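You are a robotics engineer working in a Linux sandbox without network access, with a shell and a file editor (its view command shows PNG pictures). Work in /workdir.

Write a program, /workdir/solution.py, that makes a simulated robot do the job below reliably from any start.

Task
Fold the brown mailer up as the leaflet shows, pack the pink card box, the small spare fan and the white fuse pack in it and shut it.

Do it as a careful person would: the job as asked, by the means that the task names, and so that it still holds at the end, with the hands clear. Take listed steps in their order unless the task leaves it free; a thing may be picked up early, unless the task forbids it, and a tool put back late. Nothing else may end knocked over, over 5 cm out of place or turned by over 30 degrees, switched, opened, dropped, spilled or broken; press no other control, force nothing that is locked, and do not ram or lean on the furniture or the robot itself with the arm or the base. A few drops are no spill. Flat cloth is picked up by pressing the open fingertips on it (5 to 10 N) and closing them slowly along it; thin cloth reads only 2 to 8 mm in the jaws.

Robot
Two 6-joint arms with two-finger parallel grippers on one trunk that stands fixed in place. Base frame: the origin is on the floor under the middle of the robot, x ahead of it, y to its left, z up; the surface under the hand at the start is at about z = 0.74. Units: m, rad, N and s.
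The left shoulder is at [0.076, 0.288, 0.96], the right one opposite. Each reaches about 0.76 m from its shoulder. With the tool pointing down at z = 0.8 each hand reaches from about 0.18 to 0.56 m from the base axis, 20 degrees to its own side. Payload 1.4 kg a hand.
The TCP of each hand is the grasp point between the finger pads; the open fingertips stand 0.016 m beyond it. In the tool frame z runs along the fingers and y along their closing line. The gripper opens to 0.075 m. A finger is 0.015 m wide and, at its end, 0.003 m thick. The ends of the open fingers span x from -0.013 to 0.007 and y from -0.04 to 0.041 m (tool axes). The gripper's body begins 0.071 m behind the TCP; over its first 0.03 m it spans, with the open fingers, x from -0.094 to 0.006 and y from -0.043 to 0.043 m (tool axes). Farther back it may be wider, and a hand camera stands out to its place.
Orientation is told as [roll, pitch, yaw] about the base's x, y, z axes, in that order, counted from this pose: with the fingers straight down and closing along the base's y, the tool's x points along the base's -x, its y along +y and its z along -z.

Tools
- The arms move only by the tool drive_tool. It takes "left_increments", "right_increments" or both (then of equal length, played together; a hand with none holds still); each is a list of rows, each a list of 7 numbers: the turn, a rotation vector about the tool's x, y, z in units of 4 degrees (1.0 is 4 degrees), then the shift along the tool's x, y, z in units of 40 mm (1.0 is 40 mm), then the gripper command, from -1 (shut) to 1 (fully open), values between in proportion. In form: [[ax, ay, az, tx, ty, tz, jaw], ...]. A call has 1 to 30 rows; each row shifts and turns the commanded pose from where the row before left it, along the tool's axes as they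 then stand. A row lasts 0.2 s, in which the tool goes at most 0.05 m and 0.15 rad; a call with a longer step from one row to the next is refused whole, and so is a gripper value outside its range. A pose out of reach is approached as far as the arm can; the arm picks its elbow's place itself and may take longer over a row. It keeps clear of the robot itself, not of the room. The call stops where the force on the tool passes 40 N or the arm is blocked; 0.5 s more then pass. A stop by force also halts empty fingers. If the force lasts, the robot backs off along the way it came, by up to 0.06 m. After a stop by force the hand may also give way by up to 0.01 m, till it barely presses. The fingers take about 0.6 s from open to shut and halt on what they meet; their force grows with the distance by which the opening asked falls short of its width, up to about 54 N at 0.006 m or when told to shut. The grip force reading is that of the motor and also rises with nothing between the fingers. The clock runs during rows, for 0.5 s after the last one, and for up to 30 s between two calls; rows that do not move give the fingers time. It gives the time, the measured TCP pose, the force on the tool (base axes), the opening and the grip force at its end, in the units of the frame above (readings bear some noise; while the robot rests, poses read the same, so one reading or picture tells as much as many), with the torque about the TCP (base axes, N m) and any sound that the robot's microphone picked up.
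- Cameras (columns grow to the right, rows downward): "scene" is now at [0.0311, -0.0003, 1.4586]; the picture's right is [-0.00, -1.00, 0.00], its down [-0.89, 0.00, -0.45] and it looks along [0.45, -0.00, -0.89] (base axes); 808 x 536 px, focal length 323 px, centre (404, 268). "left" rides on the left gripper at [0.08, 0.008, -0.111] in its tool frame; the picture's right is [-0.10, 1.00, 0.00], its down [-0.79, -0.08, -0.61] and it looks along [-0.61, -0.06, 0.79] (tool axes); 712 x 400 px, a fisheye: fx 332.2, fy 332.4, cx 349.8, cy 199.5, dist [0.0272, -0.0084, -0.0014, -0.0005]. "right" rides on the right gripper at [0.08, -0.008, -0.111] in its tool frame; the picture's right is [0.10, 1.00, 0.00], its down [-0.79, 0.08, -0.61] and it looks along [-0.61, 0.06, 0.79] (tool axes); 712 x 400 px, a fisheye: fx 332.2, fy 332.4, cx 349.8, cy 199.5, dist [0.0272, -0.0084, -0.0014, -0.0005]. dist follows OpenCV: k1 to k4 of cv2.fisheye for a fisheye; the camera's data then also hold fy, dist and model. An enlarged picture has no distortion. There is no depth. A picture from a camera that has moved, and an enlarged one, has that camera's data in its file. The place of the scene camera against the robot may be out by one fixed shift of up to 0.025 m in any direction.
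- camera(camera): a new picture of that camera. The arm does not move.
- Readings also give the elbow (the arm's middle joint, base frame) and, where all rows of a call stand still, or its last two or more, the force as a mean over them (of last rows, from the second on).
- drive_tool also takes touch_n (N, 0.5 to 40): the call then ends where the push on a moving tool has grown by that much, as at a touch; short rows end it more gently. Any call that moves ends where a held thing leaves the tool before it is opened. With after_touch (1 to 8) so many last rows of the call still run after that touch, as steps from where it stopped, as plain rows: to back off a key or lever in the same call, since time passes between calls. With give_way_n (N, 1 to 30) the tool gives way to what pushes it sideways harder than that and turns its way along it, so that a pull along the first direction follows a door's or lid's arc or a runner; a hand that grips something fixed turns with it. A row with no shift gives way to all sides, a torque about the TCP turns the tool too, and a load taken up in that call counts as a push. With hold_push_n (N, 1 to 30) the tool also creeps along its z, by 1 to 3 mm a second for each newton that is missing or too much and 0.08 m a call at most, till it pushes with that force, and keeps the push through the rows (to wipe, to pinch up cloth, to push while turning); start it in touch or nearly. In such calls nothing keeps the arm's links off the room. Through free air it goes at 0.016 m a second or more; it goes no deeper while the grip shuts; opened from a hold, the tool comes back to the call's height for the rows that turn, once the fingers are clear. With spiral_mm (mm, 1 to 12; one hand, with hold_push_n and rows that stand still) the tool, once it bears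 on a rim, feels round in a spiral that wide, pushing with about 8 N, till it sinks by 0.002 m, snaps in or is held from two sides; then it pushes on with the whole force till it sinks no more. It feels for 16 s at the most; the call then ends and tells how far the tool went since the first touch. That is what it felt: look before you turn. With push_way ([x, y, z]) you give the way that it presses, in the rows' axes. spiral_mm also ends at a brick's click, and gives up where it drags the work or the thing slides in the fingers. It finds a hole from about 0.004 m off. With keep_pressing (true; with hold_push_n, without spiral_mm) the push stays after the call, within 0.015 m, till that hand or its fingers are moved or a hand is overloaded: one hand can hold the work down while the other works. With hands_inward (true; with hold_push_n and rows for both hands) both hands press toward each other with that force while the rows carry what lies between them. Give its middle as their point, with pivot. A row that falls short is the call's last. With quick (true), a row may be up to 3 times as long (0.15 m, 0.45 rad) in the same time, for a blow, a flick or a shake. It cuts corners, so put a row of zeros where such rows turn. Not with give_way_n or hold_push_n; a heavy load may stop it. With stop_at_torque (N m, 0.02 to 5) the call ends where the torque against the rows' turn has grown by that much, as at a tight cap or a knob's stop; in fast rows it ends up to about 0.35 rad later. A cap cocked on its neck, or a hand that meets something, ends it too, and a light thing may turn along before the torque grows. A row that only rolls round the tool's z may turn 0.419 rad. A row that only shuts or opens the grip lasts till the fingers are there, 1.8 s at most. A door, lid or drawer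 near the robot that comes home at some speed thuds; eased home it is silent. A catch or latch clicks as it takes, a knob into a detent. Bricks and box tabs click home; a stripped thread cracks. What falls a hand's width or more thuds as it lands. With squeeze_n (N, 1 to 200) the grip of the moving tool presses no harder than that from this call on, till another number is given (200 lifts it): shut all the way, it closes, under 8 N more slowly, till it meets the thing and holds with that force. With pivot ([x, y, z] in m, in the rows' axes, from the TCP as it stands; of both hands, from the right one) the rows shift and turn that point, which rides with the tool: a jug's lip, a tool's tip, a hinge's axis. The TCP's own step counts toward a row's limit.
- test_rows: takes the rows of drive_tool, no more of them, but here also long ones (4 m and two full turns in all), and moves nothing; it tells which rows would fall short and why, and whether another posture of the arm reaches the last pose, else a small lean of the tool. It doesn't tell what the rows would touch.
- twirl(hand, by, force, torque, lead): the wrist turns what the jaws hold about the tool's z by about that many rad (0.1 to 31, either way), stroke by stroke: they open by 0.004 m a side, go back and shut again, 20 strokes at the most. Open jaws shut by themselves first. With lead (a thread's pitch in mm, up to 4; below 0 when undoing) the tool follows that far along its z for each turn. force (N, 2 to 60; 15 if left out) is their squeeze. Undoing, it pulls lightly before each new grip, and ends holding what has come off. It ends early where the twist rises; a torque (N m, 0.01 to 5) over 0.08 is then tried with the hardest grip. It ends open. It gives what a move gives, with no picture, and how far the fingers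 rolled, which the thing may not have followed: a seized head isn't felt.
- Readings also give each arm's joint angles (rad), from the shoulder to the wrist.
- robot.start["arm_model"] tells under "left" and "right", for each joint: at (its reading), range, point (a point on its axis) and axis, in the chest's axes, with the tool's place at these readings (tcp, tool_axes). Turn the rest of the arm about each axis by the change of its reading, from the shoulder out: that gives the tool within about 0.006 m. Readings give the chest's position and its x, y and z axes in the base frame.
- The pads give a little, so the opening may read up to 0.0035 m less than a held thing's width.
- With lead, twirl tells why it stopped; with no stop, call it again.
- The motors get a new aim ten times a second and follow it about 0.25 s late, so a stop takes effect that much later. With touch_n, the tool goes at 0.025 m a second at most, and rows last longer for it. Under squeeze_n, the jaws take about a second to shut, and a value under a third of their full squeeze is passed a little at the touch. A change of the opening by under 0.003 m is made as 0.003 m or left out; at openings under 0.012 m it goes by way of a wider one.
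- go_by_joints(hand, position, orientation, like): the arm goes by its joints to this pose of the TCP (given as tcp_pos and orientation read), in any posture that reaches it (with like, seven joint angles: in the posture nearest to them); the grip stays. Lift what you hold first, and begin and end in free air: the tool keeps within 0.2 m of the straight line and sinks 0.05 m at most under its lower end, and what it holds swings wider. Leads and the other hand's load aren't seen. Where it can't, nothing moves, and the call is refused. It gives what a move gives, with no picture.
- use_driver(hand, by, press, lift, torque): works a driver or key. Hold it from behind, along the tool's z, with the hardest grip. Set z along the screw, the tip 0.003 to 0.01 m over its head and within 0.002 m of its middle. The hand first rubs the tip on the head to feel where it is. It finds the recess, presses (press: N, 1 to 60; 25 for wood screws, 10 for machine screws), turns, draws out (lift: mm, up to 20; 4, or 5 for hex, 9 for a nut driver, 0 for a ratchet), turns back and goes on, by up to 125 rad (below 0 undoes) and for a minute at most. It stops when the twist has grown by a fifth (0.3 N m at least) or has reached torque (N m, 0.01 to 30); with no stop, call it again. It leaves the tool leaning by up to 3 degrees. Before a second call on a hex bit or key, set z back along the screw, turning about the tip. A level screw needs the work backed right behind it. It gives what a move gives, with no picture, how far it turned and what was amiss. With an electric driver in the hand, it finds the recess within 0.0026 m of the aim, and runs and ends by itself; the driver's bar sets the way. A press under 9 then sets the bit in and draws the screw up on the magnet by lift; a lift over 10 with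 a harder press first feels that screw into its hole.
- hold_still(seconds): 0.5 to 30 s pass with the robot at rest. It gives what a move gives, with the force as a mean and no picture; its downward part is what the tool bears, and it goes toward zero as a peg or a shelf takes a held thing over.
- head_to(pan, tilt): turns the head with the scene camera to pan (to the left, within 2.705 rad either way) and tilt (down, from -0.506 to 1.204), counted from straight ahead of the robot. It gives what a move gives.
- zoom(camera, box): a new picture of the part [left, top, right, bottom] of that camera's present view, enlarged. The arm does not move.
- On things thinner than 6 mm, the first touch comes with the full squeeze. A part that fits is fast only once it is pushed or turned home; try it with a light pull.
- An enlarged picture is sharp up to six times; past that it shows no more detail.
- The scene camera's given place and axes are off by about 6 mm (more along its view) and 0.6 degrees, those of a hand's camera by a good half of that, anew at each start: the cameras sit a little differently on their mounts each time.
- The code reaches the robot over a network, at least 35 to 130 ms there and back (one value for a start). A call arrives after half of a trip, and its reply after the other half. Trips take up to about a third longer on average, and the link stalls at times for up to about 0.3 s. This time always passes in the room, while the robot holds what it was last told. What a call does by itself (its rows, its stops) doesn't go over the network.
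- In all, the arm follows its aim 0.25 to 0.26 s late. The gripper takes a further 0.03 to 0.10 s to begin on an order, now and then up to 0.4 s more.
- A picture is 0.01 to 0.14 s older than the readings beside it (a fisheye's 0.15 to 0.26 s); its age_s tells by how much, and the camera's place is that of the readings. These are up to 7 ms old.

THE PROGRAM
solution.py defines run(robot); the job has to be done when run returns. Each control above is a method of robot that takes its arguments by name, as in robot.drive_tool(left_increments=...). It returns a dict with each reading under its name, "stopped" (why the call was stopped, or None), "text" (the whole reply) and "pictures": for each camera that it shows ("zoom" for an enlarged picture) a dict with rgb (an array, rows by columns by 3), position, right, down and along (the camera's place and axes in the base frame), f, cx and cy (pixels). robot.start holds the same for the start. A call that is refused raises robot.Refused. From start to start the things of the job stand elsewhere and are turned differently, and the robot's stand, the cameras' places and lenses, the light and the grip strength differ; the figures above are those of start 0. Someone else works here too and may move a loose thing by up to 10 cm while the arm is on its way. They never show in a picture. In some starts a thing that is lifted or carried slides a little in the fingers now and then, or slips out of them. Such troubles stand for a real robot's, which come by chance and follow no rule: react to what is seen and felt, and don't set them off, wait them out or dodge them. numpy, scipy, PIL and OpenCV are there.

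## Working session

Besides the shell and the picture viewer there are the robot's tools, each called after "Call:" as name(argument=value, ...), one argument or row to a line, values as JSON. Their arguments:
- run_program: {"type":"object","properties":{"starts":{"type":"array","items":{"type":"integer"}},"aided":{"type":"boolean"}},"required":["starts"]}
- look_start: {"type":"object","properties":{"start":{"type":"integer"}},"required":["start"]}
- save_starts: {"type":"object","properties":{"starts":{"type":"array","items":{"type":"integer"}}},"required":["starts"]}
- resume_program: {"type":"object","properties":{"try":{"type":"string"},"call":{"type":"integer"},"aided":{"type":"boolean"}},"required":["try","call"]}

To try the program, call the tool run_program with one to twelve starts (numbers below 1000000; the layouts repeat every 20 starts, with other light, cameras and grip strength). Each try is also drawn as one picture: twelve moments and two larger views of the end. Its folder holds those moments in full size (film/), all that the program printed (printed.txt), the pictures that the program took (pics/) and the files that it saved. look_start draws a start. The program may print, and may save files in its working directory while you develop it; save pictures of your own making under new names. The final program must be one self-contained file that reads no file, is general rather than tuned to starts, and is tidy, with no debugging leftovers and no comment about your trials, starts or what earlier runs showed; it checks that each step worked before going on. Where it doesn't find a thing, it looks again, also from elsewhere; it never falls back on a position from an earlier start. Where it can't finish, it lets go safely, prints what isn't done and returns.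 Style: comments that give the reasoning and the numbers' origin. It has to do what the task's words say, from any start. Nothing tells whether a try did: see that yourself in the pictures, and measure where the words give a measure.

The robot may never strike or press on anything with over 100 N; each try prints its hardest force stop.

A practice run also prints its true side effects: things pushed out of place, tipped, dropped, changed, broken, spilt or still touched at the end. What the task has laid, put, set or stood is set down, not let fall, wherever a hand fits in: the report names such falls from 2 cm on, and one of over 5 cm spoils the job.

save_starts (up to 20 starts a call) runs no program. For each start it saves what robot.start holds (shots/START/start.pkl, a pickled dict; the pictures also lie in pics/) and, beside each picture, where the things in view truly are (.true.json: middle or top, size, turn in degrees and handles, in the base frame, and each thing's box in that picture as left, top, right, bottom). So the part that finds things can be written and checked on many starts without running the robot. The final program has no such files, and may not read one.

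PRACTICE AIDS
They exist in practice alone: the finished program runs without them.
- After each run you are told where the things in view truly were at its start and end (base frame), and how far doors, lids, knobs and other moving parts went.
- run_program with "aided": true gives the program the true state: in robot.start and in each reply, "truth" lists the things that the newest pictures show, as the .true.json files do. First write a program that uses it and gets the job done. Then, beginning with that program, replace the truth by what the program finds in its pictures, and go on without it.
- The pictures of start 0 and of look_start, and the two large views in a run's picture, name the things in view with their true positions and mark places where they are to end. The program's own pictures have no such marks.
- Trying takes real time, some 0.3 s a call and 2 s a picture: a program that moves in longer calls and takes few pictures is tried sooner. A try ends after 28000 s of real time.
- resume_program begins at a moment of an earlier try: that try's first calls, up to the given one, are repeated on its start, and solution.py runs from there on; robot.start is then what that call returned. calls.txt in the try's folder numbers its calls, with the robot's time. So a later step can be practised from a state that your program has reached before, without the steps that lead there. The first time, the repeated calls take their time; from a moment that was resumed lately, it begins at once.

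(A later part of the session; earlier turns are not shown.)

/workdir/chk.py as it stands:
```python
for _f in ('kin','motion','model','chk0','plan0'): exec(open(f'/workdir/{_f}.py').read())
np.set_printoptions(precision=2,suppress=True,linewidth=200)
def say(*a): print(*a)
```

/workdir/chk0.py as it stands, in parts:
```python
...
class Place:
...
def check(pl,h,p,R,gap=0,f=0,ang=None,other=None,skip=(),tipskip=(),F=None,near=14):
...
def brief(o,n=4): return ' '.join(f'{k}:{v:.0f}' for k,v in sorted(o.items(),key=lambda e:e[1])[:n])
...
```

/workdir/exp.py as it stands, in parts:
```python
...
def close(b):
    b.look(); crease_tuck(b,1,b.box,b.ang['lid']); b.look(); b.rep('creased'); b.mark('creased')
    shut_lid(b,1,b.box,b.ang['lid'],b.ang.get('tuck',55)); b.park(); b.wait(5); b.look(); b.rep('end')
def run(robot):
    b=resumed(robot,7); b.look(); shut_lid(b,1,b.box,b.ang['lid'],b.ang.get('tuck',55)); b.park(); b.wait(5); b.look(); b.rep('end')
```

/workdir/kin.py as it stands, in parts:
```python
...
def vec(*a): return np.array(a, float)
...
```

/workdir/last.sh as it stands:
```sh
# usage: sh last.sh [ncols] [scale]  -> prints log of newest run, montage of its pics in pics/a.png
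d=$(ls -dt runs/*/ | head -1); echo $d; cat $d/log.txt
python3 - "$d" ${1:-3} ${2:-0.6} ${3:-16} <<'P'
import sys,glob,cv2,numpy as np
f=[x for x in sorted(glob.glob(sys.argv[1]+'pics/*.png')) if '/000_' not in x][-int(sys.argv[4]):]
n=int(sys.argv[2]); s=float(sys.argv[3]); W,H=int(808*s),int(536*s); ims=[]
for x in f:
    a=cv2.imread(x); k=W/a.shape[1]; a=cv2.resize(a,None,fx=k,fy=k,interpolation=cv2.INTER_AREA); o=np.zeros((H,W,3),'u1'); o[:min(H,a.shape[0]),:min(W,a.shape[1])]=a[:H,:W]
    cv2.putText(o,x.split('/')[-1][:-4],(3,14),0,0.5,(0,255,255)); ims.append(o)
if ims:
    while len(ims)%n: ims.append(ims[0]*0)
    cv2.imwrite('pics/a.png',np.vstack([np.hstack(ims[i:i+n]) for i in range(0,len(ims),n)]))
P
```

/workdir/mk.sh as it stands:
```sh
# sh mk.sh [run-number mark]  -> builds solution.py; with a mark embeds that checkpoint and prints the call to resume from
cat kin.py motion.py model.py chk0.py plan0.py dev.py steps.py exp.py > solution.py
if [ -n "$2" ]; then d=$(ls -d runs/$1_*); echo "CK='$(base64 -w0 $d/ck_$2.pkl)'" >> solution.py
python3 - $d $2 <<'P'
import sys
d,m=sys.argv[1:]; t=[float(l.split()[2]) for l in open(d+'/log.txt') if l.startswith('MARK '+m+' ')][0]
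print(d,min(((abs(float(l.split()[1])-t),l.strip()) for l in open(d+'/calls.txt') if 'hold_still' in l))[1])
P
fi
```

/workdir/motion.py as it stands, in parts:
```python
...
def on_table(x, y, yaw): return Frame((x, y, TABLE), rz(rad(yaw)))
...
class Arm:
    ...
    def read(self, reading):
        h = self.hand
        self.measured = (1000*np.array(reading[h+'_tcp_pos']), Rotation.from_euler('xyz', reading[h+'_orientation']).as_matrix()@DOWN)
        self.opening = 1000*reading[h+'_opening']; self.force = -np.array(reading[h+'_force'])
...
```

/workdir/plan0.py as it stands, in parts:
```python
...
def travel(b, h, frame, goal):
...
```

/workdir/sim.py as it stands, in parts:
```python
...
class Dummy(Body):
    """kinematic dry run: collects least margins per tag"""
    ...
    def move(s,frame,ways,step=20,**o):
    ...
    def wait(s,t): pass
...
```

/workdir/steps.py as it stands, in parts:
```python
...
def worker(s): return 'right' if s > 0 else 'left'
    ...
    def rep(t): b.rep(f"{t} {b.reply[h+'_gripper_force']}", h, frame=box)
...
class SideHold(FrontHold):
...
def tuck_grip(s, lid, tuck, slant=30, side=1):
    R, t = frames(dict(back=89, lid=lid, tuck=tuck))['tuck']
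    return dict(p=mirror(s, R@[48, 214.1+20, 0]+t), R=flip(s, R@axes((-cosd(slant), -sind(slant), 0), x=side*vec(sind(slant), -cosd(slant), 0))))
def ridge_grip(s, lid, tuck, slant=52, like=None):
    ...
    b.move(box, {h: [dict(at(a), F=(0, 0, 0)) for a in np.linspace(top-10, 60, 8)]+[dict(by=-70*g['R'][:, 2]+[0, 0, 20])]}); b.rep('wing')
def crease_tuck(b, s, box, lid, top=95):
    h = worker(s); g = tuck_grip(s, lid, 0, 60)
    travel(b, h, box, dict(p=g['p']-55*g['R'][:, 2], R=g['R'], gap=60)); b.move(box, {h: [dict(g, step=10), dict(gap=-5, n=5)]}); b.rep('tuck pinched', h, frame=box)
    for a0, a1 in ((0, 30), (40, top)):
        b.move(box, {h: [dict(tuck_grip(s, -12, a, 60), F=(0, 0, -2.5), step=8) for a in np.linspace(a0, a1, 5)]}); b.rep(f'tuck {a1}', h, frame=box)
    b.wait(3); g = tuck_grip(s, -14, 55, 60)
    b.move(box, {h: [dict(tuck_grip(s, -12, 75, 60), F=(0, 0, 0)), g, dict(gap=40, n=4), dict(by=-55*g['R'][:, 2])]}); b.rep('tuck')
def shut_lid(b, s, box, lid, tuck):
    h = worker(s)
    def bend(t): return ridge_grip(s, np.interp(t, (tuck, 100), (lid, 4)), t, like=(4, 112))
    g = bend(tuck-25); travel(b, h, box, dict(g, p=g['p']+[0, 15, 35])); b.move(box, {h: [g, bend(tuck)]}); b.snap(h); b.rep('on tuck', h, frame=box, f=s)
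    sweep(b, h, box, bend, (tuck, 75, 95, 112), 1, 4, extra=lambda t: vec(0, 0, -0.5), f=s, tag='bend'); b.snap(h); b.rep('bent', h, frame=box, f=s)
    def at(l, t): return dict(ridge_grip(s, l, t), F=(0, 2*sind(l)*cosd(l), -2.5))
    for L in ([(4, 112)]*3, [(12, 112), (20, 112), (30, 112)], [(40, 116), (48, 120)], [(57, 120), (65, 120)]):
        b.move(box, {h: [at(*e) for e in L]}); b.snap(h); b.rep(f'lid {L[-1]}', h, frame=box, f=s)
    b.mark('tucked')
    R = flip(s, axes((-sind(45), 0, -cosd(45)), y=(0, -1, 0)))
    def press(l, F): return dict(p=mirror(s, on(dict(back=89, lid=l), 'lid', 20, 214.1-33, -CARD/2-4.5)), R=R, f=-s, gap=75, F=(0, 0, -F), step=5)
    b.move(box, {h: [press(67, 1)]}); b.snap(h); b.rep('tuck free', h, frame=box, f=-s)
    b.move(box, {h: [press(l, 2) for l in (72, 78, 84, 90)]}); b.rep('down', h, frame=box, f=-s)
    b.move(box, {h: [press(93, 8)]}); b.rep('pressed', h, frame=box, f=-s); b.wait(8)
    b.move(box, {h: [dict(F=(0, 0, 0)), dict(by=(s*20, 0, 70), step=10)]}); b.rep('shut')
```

Call:
resume_program(
  try="052_start7",
  call=176,
  aided=true,
)

```text
start 7: the program ran to its end; ended at 574 s after 26 calls; force stops 0; side effects: none; picture: runs/053_start7/film.png
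truly, at the start (base frame, m): brown mailer middle [0.471, -0.017, 0.741], turned -84.0 degrees; pink card box middle [0.396, -0.326, 0.748], turned 34.0 degrees; brown mailer inside top [0.475, -0.017, 0.743], turned -84.0 degrees; small spare fan middle [0.555, 0.193, 0.748], turned 56.0 degrees; white fuse pack middle [0.508, -0.331, 0.748], turned 91.0 degrees; brown mailer right front ear middle [0.401, -0.132, 0.741], turned to -0.0 degrees (shut 90.0, open 0.0); brown mailer right inner wall middle [0.49, -0.205, 0.741], turned to -0.0 degrees (shut 90.0, open 0.0); brown mailer right wall top middle [0.487, -0.171, 0.741], turned to -0.0 degrees (shut 90.0, open 0.0); brown mailer right outer wall middle [0.483, -0.136, 0.741], turned to -0.0 degrees (shut 90.0, open 0.0); brown mailer front wall middle [0.389, -0.026, 0.741], turned to 0.0 degrees (shut 90.0, open 0.0); brown mailer right back ear middle [0.563, -0.116, 0.741], turned to 0.0 degrees (shut 90.0, open 0.0); brown mailer left inner wall middle [0.451, 0.171, 0.741], turned to -0.0 degrees (shut 90.0, open 0.0); brown mailer left front ear middle [0.379, 0.082, 0.741], turned to -0.0 degrees (shut 90.0, open 0.0); brown mailer back wall middle [0.554, -0.008, 0.741], turned to -0.0 degrees (shut 90.0, open 0.0); brown mailer left wall top middle [0.455, 0.137, 0.741], turned to -0.0 degrees (shut 90.0, open 0.0); brown mailer right lid wing middle [0.645, -0.1, 0.741], turned to 0.0 degrees (shut 90.0, open 0.0)
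truly, at the end (base frame, m): brown mailer middle [0.361, 0.085, 0.741], turned -154.0 degrees; pink card box middle [0.396, -0.326, 0.748], turned 34.0 degrees; brown mailer inside top [0.363, 0.082, 0.743], turned -154.0 degrees; small spare fan middle [0.601, 0.183, 0.748], turned 56.0 degrees; white fuse pack middle [0.508, -0.331, 0.748], turned 91.0 degrees; brown mailer tuck flap middle [0.353, 0.101, 0.903], turned to 50.3 degrees (shut 90.0, open 0.0); brown mailer front wall middle [0.338, 0.131, 0.773], turned to 90.5 degrees (shut 90.0, open 0.0); brown mailer left front ear middle [0.424, 0.149, 0.771], turned to 89.5 degrees (shut 90.0, open 0.0); brown mailer left lid wing middle [0.434, 0.112, 0.84], turned to 88.2 degrees (shut 90.0, open 0.0); brown mailer left wall top middle [0.437, 0.123, 0.805], turned to 80.7 degrees (shut 90.0, open 0.0); brown mailer left inner wall middle [0.434, 0.121, 0.775], turned to 98.6 degrees (shut 90.0, open 0.0); brown mailer left outer wall middle [0.44, 0.124, 0.773], turned to 89.6 degrees (shut 90.0, open 0.0); brown mailer lid middle [0.374, 0.059, 0.85], turned to 23.0 degrees (shut 90.0, open 0.0); brown mailer right lid wing middle [0.296, 0.043, 0.84], turned to 90.8 degrees (shut 90.0, open 0.0); brown mailer right wall top middle [0.284, 0.047, 0.805], turned to 80.9 degrees (shut 90.0, open 0.0); brown mailer right inner wall middle [0.288, 0.049, 0.775], turned to 98.4 degrees (shut 90.0, open 0.0)
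truly, parts that move: brown mailer right front ear turns from 90 (shut) to 0 (open) degrees: -0 at the start, -0 to -0 on the way, -0 at the end; brown mailer right inner wall turns from 90 (shut) to 0 (open) degrees: -0 at the start, -0 to 98.4 on the way, 98.4 at the end; brown mailer right wall top turns from 90 (shut) to 0 (open) degrees: -0 at the start, -0 to 81 on the way, 80.9 at the end; brown mailer right outer wall turns from 90 (shut) to 0 (open) degrees: -0 at the start, -0 to 89.6 on the way, 89.6 at the end; brown mailer front wall turns from 90 (shut) to 0 (open) degrees: 0 at the start, 0 to 91.2 on the way, 90.5 at the end; brown mailer right back ear turns from 90 (shut) to 0 (open) degrees: 0 at the start, 0 to 89.5 on the way, 89.5 at the end; brown mailer left inner wall turns from 90 (shut) to 0 (open) degrees: -0 at the start, -0 to 99.1 on the way, 98.6 at the end; brown mailer left front ear turns from 90 (shut) to 0 (open) degrees: -0 at the start, -0 to 89.5 on the way, 89.5 at the end
```

```bash
cd /workdir && sh last.sh 3 0.7 9 | tail -52
```

```text
runs/053_start7/
on tuck r[20,52,195] g75 F[3,-4,0] M=(444,-11,0,-135.0,0) fearR=90 innerR=98 topR=81 outerR=90 front=90 bearR=90 innerL=99 fearL=90 back=90 topL=81 wingR=91 outerL=90 bearL=89 wingL=88 lid=-11 tuck=51
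bend 75 f1.0 lag-2 M=(443,-11,7,-135.0,8) back=91 lid=0
bend 95 f0.7 lag-1 M=(442,-9,15,-135.0,16) lid=-5
bend 112 f0.5 lag-5 M=(442,-9,16,-135.0,18)
bent r[21,17,150] g75 F[0,0,-1] 
lid (4, 112) r[26,18,140] g41 F[1,-3,0] M=(440,-9,16,-136.0,17) lid=-6
lid (30, 112) r[25,-12,123] g41 F[4,-1,0] M=(434,-2,31,-136.0,36) lid=-8
lid (48, 120) r[17,-11,113] g38 F[-2,-3,-9] M=(436,6,28,-136.0,32) lid=19
lid (65, 120) r[12,-10,106] g37 F[-3,-5,-11] M=(436,13,22,-137.0,25) lid=49
MARK tucked 547.0
tuck free r[25,-7,88] g75 F[0,0,3] M=(363,80,0,-153.0,0) lid=23 tuck=50
down r[22,-6,77] g75 F[-3,-3,-7] lid=30
pressed r[25,-6,73] g74 F[-5,-4,-15] lid=32
shut M=(361,85,0,-154.0,0) lid=23
end 
```

View /workdir/pics/a.png

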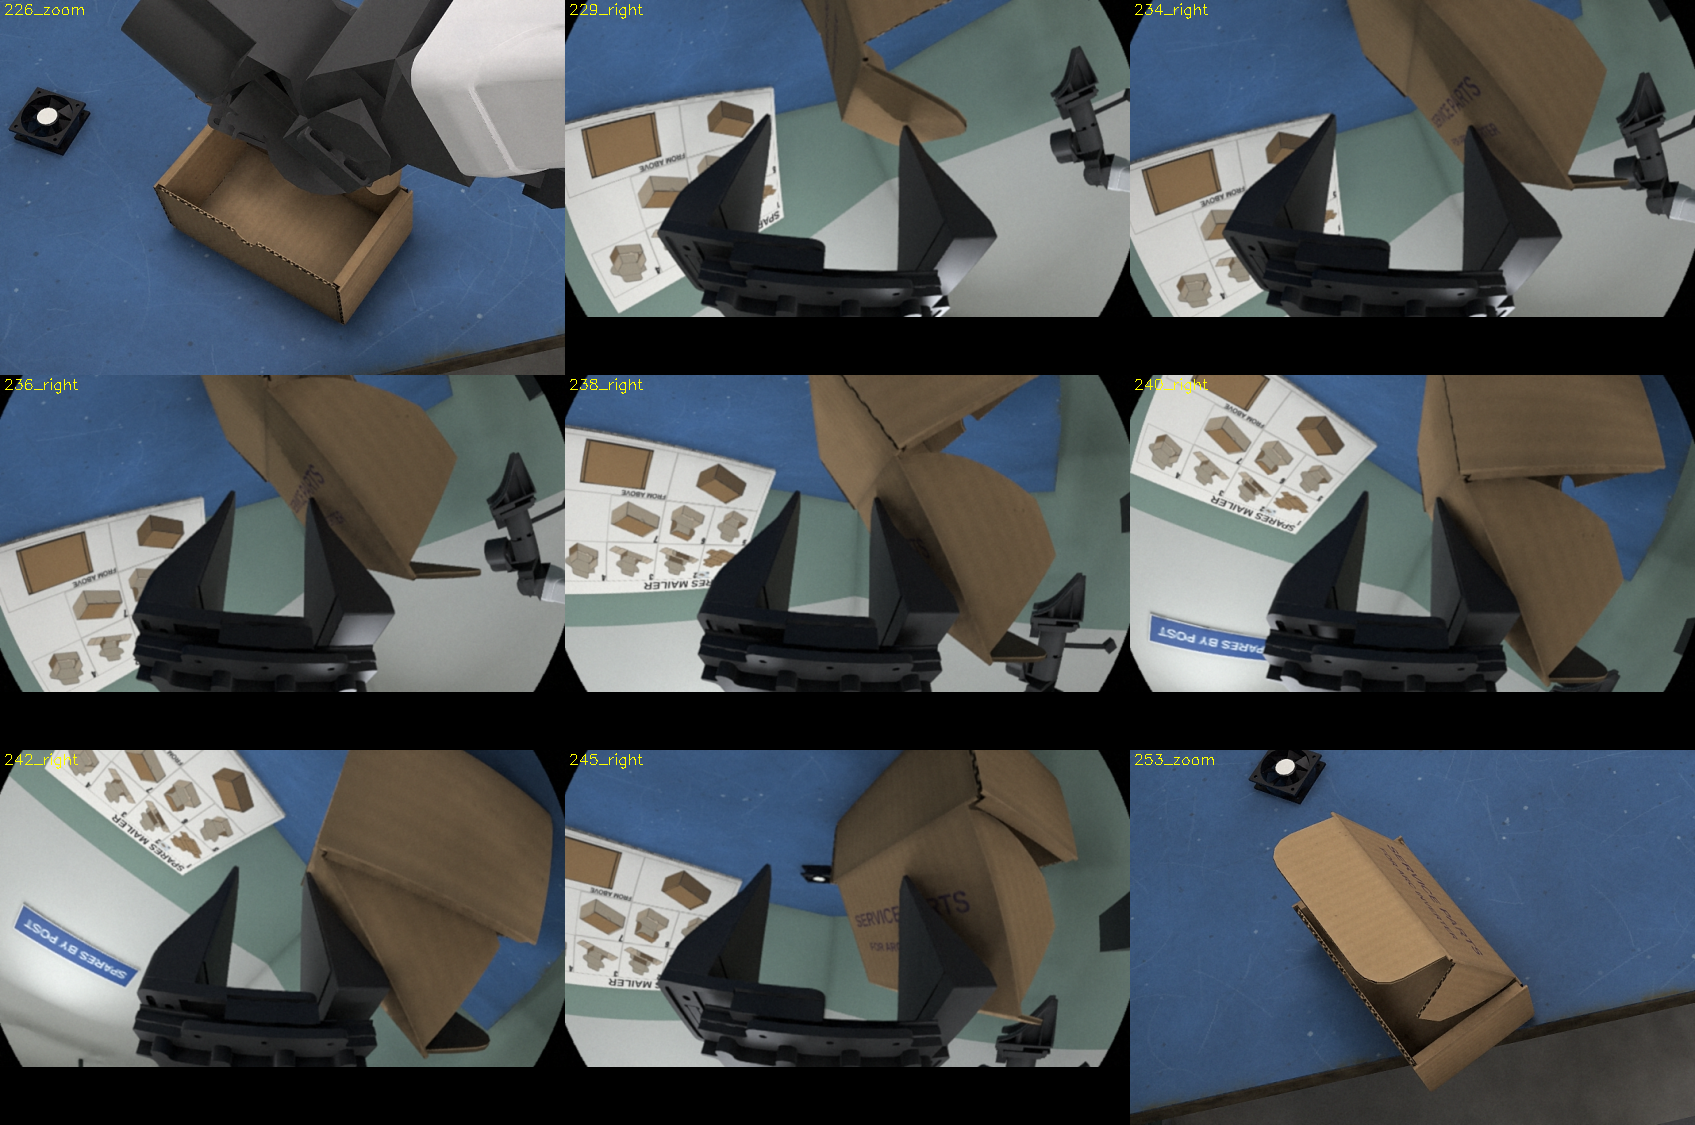

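```bash
cd /workdir && python3 - <<'P'
s=open('steps.py').read()
s=s.replace("R@[48, 214.1+20, 0]+t","R@[26, 214.1+20, 0]+t")
a=s.index('def crease_tuck'); e=s.index('def shut_lid')
s=s[:a]+'''def crease_tuck(b, s, box, lid, top=121):
    h = worker(s); g = tuck_grip(s, lid, 0, 60)
    travel(b, h, box, dict(p=g['p']-55*g['R'][:, 2], R=g['R'], gap=60)); b.move(box, {h: [dict(g, step=10), dict(gap=-5, n=5)]}); b.rep('tuck pinched', h, frame=box)
    for a0, a1 in ((0, 30), (40, top)):
        b.move(box, {h: [dict(tuck_grip(s, -14, a, 60), F=(0, 0, -3), step=8) for a in np.linspace(a0, a1, 6)]}); b.rep(f'tuck {a1}', h, frame=box)
    b.wait(5); g = tuck_grip(s, -14, 72, 60)
    b.move(box, {h: [dict(tuck_grip(s, -14, 95, 60), F=(0, 0, -1)), dict(g, F=(0, 0, 0)), dict(gap=40, n=4), dict(by=-55*g['R'][:, 2])]}); b.rep('tuck')
'''+s[e:]
s=s.replace("np.interp(t, (tuck, 100), (lid, 4)), t, like=(4, 112))","np.interp(t, (92, 112), (lid, 0)), t, like=(0, 112))")
s=s.replace("g = bend(tuck-25); travel(b, h, box, dict(g, p=g['p']+[0, 15, 35])); b.move(box, {h: [g, bend(tuck)]})","g = bend(tuck); travel(b, h, box, dict(g, p=g['p']+[0, 8, 45])); b.move(box, {h: [g]})")
s=s.replace("(tuck, 75, 95, 112), 1, 4, extra=lambda t: vec(0, 0, -0.5)","(tuck, 92, 104, 112), 1, 4, extra=lambda t: vec(0, 0, -0.7)").replace("[(4, 112)]*3","[(0, 112)]*3")
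open('steps.py','w').write(s)
s=open('exp.py').read()
s=s[:s.index('def run')]+'''def run(robot):
    b=resumed(robot,7); close(b)
'''
open('exp.py','w').write(s)
P
cat > d1.py <<'E'
from sim import *
exec(open('exp.py').read())
TRAY=dict(back=89,front=89,outerR=90,topR=90,innerR=90,outerL=90,topL=90,innerL=90,fearR=90,bearR=90,fearL=90,bearL=90)
def resumed(r,s):
    global b
    b=Dummy(3); b.box=P=on_table(439,-12,-136); b.ang=dict(TRAY,wingL=90,wingR=90,lid=-17); return b
def mark(s,n):
    s.rep(n); s.ang.update(tuck=70,lid=-12)
Dummy.mark=mark
run(None); print([(t,k,round(v)) for t,c in b.res for k,v in c.items() if v<15])
E
python3 d1.py; sh mk.sh 052 wings
```

```text
[('tuck pinched', 'jr', 13), ('tuck 121', 'jr', -33), ('tuck', 'jr', -25)]
runs/052_start7 167 501.9 s hold_still
```

```bash
cd /workdir && cat > s1.py <<'E'
from sim import *
TRAY=dict(back=89,front=89,outerR=90,topR=90,innerR=90,outerL=90,topL=90,innerL=90,fearR=90,bearR=90,fearL=90,bearL=90)
for x,y,yaw in [(440,-12,-136),(440,-40,-125),(440,-60,-120),(445,0,-115),(450,0,-100),(450,-40,-100),(445,-100,-110),(445,-100,-90),(445,-150,-100),(445,-150,-130),(445,-220,-110)]:
    pl=Place(x,y,yaw); best=[]
    for slant in (0,10,20,30,45,60,75,90):
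      for side in (1,-1):
        w={}
        for l,t in ((-17,0),(-15,45),(-18,90),(-22,121)):
            g=tuck_grip(1,l,t,slant,side)
            o,S=check(pl,'right',g['p'],g['R'],3,0,dict(TRAY,lid=l,tuck=t,wingR=90,wingL=90),skip=('tuck',))
            o['j%d'%t]=o.pop('joint')
            for k,v in o.items(): w[k]=min(w.get(k,1e9),v)
        best.append((min(w.values()),slant,side,brief(w,3)))
    best.sort(reverse=True); print((x,y,yaw),[b[1:] for b in best[:3]])
E
python3 s1.py
```

```text
(440, -12, -136) [(45, 1, 'j121:-15 wingR:-0 lid:9'), (60, 1, 'j121:-16 wingR:9 lid:11'), (0, 1, 'j121:-18 j90:-10 j45:2')]
(440, -40, -125) [(0, 1, 'j121:-15 j90:-8 wingR:2'), (60, 1, 'j121:-17 wingR:9 lid:11'), (10, 1, 'j121:-20 j90:-2 wingR:1')]
(440, -60, -120) [(0, 1, 'j121:-12 j90:-6 wingR:2'), (10, 1, 'j121:-19 j90:-0 wingR:1'), (60, 1, 'j121:-20 lid:15 j0:16')]
(445, 0, -115) [(0, 1, 'j121:-5 j90:0 wingR:2'), (10, 1, 'j121:-11 wingR:-1 j90:5'), (20, 1, 'j121:-15 wingR:-1 lid:8')]
(450, 0, -100) [(0, 1, 'wingR:2 lid:2 j121:5'), (10, 1, 'j121:-3 wingR:-1 lid:8'), (20, 1, 'j121:-8 wingR:-1 lid:8')]
(450, -40, -100) [(0, 1, 'wingR:2 lid:2 j121:4'), (30, -1, 'j121:-4 j0:-2 lid:-1'), (10, 1, 'j121:-5 wingR:-1 lid:8')]
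(445, -100, -110) [(0, 1, 'j121:-5 j90:1 wingR:2'), (30, -1, 'j121:-13 j0:-5 lid:-1'), (10, 1, 'j121:-14 wingR:-1 j90:7')]
(445, -100, -90) [(20, -1, 'lid:-1 wingR:-1 j0:3'), (10, -1, 'lid:-1 wingR:-1 j0:5'), (30, -1, 'j0:-2 j121:-2 lid:-1')]
(445, -150, -100) [(0, 1, 'j0:-1 j45:-1 j121:-1'), (20, -1, 'j121:-1 lid:-1 wingR:-1'), (10, -1, 'lid:-1 wingR:-1 j121:5')]
(445, -150, -130) [(0, 1, 'j121:-19 j90:-12 wingR:2'), (75, 1, 'j121:-25 j0:-4 lid:17'), (30, -1, 'j121:-26 j0:-25 j45:-8')]
(445, -220, -110) [(10, -1, 'lid:-1 wingR:-1 j121:1'), (20, -1, 'j121:-5 lid:-1 wingR:-1'), (30, -1, 'j121:-12 lid:-1 wingR:-1')]
```

```bash
cd /workdir && python3 - <<'P'
s=open('steps.py').read()
a=s.index('def crease_tuck'); e=s.index('def shut_lid')
s=s[:a]+'''def crease_tuck(b, s, box, lid, top=122):
    h = worker(s); g = tuck_grip(s, lid, 0, 60)
    def at(a): return dict(tuck_grip(s, np.interp(a, (50, top), (-15, -39)), a, 60), F=(0, np.interp(a, (0, 20, top), (0, -0.5, -1.5)), -4.5), step=8)
    travel(b, h, box, dict(p=g['p']-55*g['R'][:, 2], R=g['R'], gap=60)); b.move(box, {h: [dict(g, step=10), dict(gap=-5, n=5)]}); b.rep('tuck pinched', h, frame=box)
    for a0, a1 in ((0, 30), (40, top)):
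        b.move(box, {h: [at(a) for a in np.linspace(a0, a1, 6)]}); b.rep(f'tuck {a1}', h, frame=box)
    b.wait(5); g = tuck_grip(s, -17, 72, 60)
    b.move(box, {h: [dict(at(100), F=(0, 0, -2)), dict(g, F=(0, 0, 0)), dict(gap=40, n=4), dict(by=-55*g['R'][:, 2])]}); b.rep('tuck')
'''+s[e:]
s=s.replace("np.interp(t, (92, 112), (lid, 0))","np.interp(t, (tuck, 105), (lid, lid+14))").replace("like=(0, 112)","like=(-5, 112)").replace("[(0, 112)]*3","[(lid+14, 112)]*3")
open('steps.py','w').write(s)
P
sed -i 's/lid=-12)/lid=-18)/' d1.py; python3 d1.py; sh mk.sh 052 wings
```

```text
[('tuck pinched', 'jr', 13)]
runs/052_start7 167 501.9 s hold_still
```

Call:
resume_program(
  try="052_start7",
  call=167,
  aided=true,
)

```text
start 7: the program ran to its end; ended at 580 s after 35 calls; force stops 0; side effects: none; picture: runs/054_start7/film.png
truly, at the start (base frame, m): brown mailer middle [0.471, -0.017, 0.741], turned -84.0 degrees; pink card box middle [0.396, -0.326, 0.748], turned 34.0 degrees; brown mailer inside top [0.475, -0.017, 0.743], turned -84.0 degrees; small spare fan middle [0.555, 0.193, 0.748], turned 56.0 degrees; white fuse pack middle [0.508, -0.331, 0.748], turned 91.0 degrees; brown mailer right front ear middle [0.401, -0.132, 0.741], turned to -0.0 degrees (shut 90.0, open 0.0); brown mailer right inner wall middle [0.49, -0.205, 0.741], turned to -0.0 degrees (shut 90.0, open 0.0); brown mailer right wall top middle [0.487, -0.171, 0.741], turned to -0.0 degrees (shut 90.0, open 0.0); brown mailer right outer wall middle [0.483, -0.136, 0.741], turned to -0.0 degrees (shut 90.0, open 0.0); brown mailer front wall middle [0.389, -0.026, 0.741], turned to 0.0 degrees (shut 90.0, open 0.0); brown mailer right back ear middle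 [0.563, -0.116, 0.741], turned to 0.0 degrees (shut 90.0, open 0.0); brown mailer left inner wall middle [0.451, 0.171, 0.741], turned to -0.0 degrees (shut 90.0, open 0.0); brown mailer left front ear middle [0.379, 0.082, 0.741], turned to -0.0 degrees (shut 90.0, open 0.0); brown mailer back wall middle [0.554, -0.008, 0.741], turned to -0.0 degrees (shut 90.0, open 0.0); brown mailer left wall top middle [0.455, 0.137, 0.741], turned to -0.0 degrees (shut 90.0, open 0.0); brown mailer right lid wing middle [0.645, -0.1, 0.741], turned to 0.0 degrees (shut 90.0, open 0.0)
truly, at the end (base frame, m): brown mailer middle [0.451, -0.021, 0.741], turned -133.0 degrees; pink card box middle [0.396, -0.326, 0.748], turned 34.0 degrees; small spare fan middle [0.601, 0.183, 0.748], turned 56.0 degrees; white fuse pack middle [0.508, -0.331, 0.748], turned 91.0 degrees; brown mailer right wall top middle [0.392, -0.083, 0.805], turned to 81.0 degrees (shut 90.0, open 0.0); brown mailer right lid wing middle [0.396, -0.075, 0.815], turned to 90.9 degrees (shut 90.0, open 0.0); brown mailer right back ear middle [0.413, -0.103, 0.771], turned to 89.5 degrees (shut 90.0, open 0.0); brown mailer right outer wall middle [0.39, -0.086, 0.773], turned to 89.6 degrees (shut 90.0, open 0.0); brown mailer right inner wall middle [0.395, -0.081, 0.775], turned to 98.3 degrees (shut 90.0, open 0.0); brown mailer tuck flap middle [0.409, 0.018, 0.854], turned to 53.1 degrees (shut 90.0, open 0.0)
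truly, parts that move: brown mailer right front ear turns from 90 (shut) to 0 (open) degrees: -0 at the start, -0 to -0 on the way, -0 at the end; brown mailer right inner wall turns from 90 (shut) to 0 (open) degrees: -0 at the start, -0 to 98.3 on the way, 98.3 at the end; brown mailer right wall top turns from 90 (shut) to 0 (open) degrees: -0 at the start, -0 to 81 on the way, 81 at the end; brown mailer right outer wall turns from 90 (shut) to 0 (open) degrees: -0 at the start, -0 to 89.6 on the way, 89.6 at the end; brown mailer front wall turns from 90 (shut) to 0 (open) degrees: 0 at the start, 0 to 91.2 on the way, 90.9 at the end; brown mailer right back ear turns from 90 (shut) to 0 (open) degrees: 0 at the start, 0 to 89.5 on the way, 89.5 at the end; brown mailer left inner wall turns from 90 (shut) to 0 (open) degrees: -0 at the start, -0 to 99.1 on the way, 98.7 at the end; brown mailer left front ear turns from 90 (shut) to 0 (open) degrees: -0 at the start, -0 to -0 on the way, -0 at the end
```

```bash
cd /workdir && sh last.sh 3 0.7 9 | tail -52
```

```text
runs/054_start7/
tuck pinched r[26,88,176] g2 F[-1,0,-2] M=(439,-12,1,-136.0,0) fearR=90 innerR=98 topR=81 outerR=90 front=91 bearR=90 innerL=99 fearL=90 back=89 topL=81 wingR=91 outerL=90 bearL=89 wingL=88 lid=-17
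tuck 30 r[27,65,180] g2 F[3,0,-5] M=(438,-13,1,-135.0,0) back=90 lid=-8 tuck=21
tuck 122 r[27,98,148] g2 F[0,0,-8] M=(439,-10,17,-137.0,19) lid=-11 tuck=114
tuck M=(436,-8,0,-136.0,0) front=90 lid=-16 tuck=66
creased 
MARK creased 527.7
on tuck r[20,56,187] g75 F[0,-1,-2] 
bend 92 f1.0 lag-5 back=91 lid=8 tuck=67
bend 104 f0.2 lag-0 lid=13 tuck=72
bend 112 f0.1 lag9 
bent r[19,21,166] g75 F[-1,1,-4] 
lid (-1.6999999999999993, 112) r[19,17,163] g41 F[1,0,-4] lid=14 tuck=85
lid (30, 112) r[20,-29,131] g41 F[0,1,-3] lid=47
lid (48, 120) r[21,-36,96] g38 F[-2,0,-3] M=(448,-19,0,-134.0,0) wingL=89 lid=66 tuck=78
lid (65, 120) r[24,-41,66] g38 F[0,0,-5] M=(450,-22,0,-133.0,0) lid=76 tuck=79
MARK tucked 552.5
tuck free r[17,-3,96] g75 F[0,0,1] M=(451,-22,1,-133.0,0) lid=70 tuck=66
down r[21,-9,74] g75 F[-3,-1,-8] M=(451,-22,0,-133.0,0) front=91 lid=85 tuck=54
pressed r[22,-9,71] g75 F[-5,0,-14] lid=86 tuck=46
shut M=(451,-21,0,-133.0,0) wingL=88 lid=53 tuck=53
end 
```

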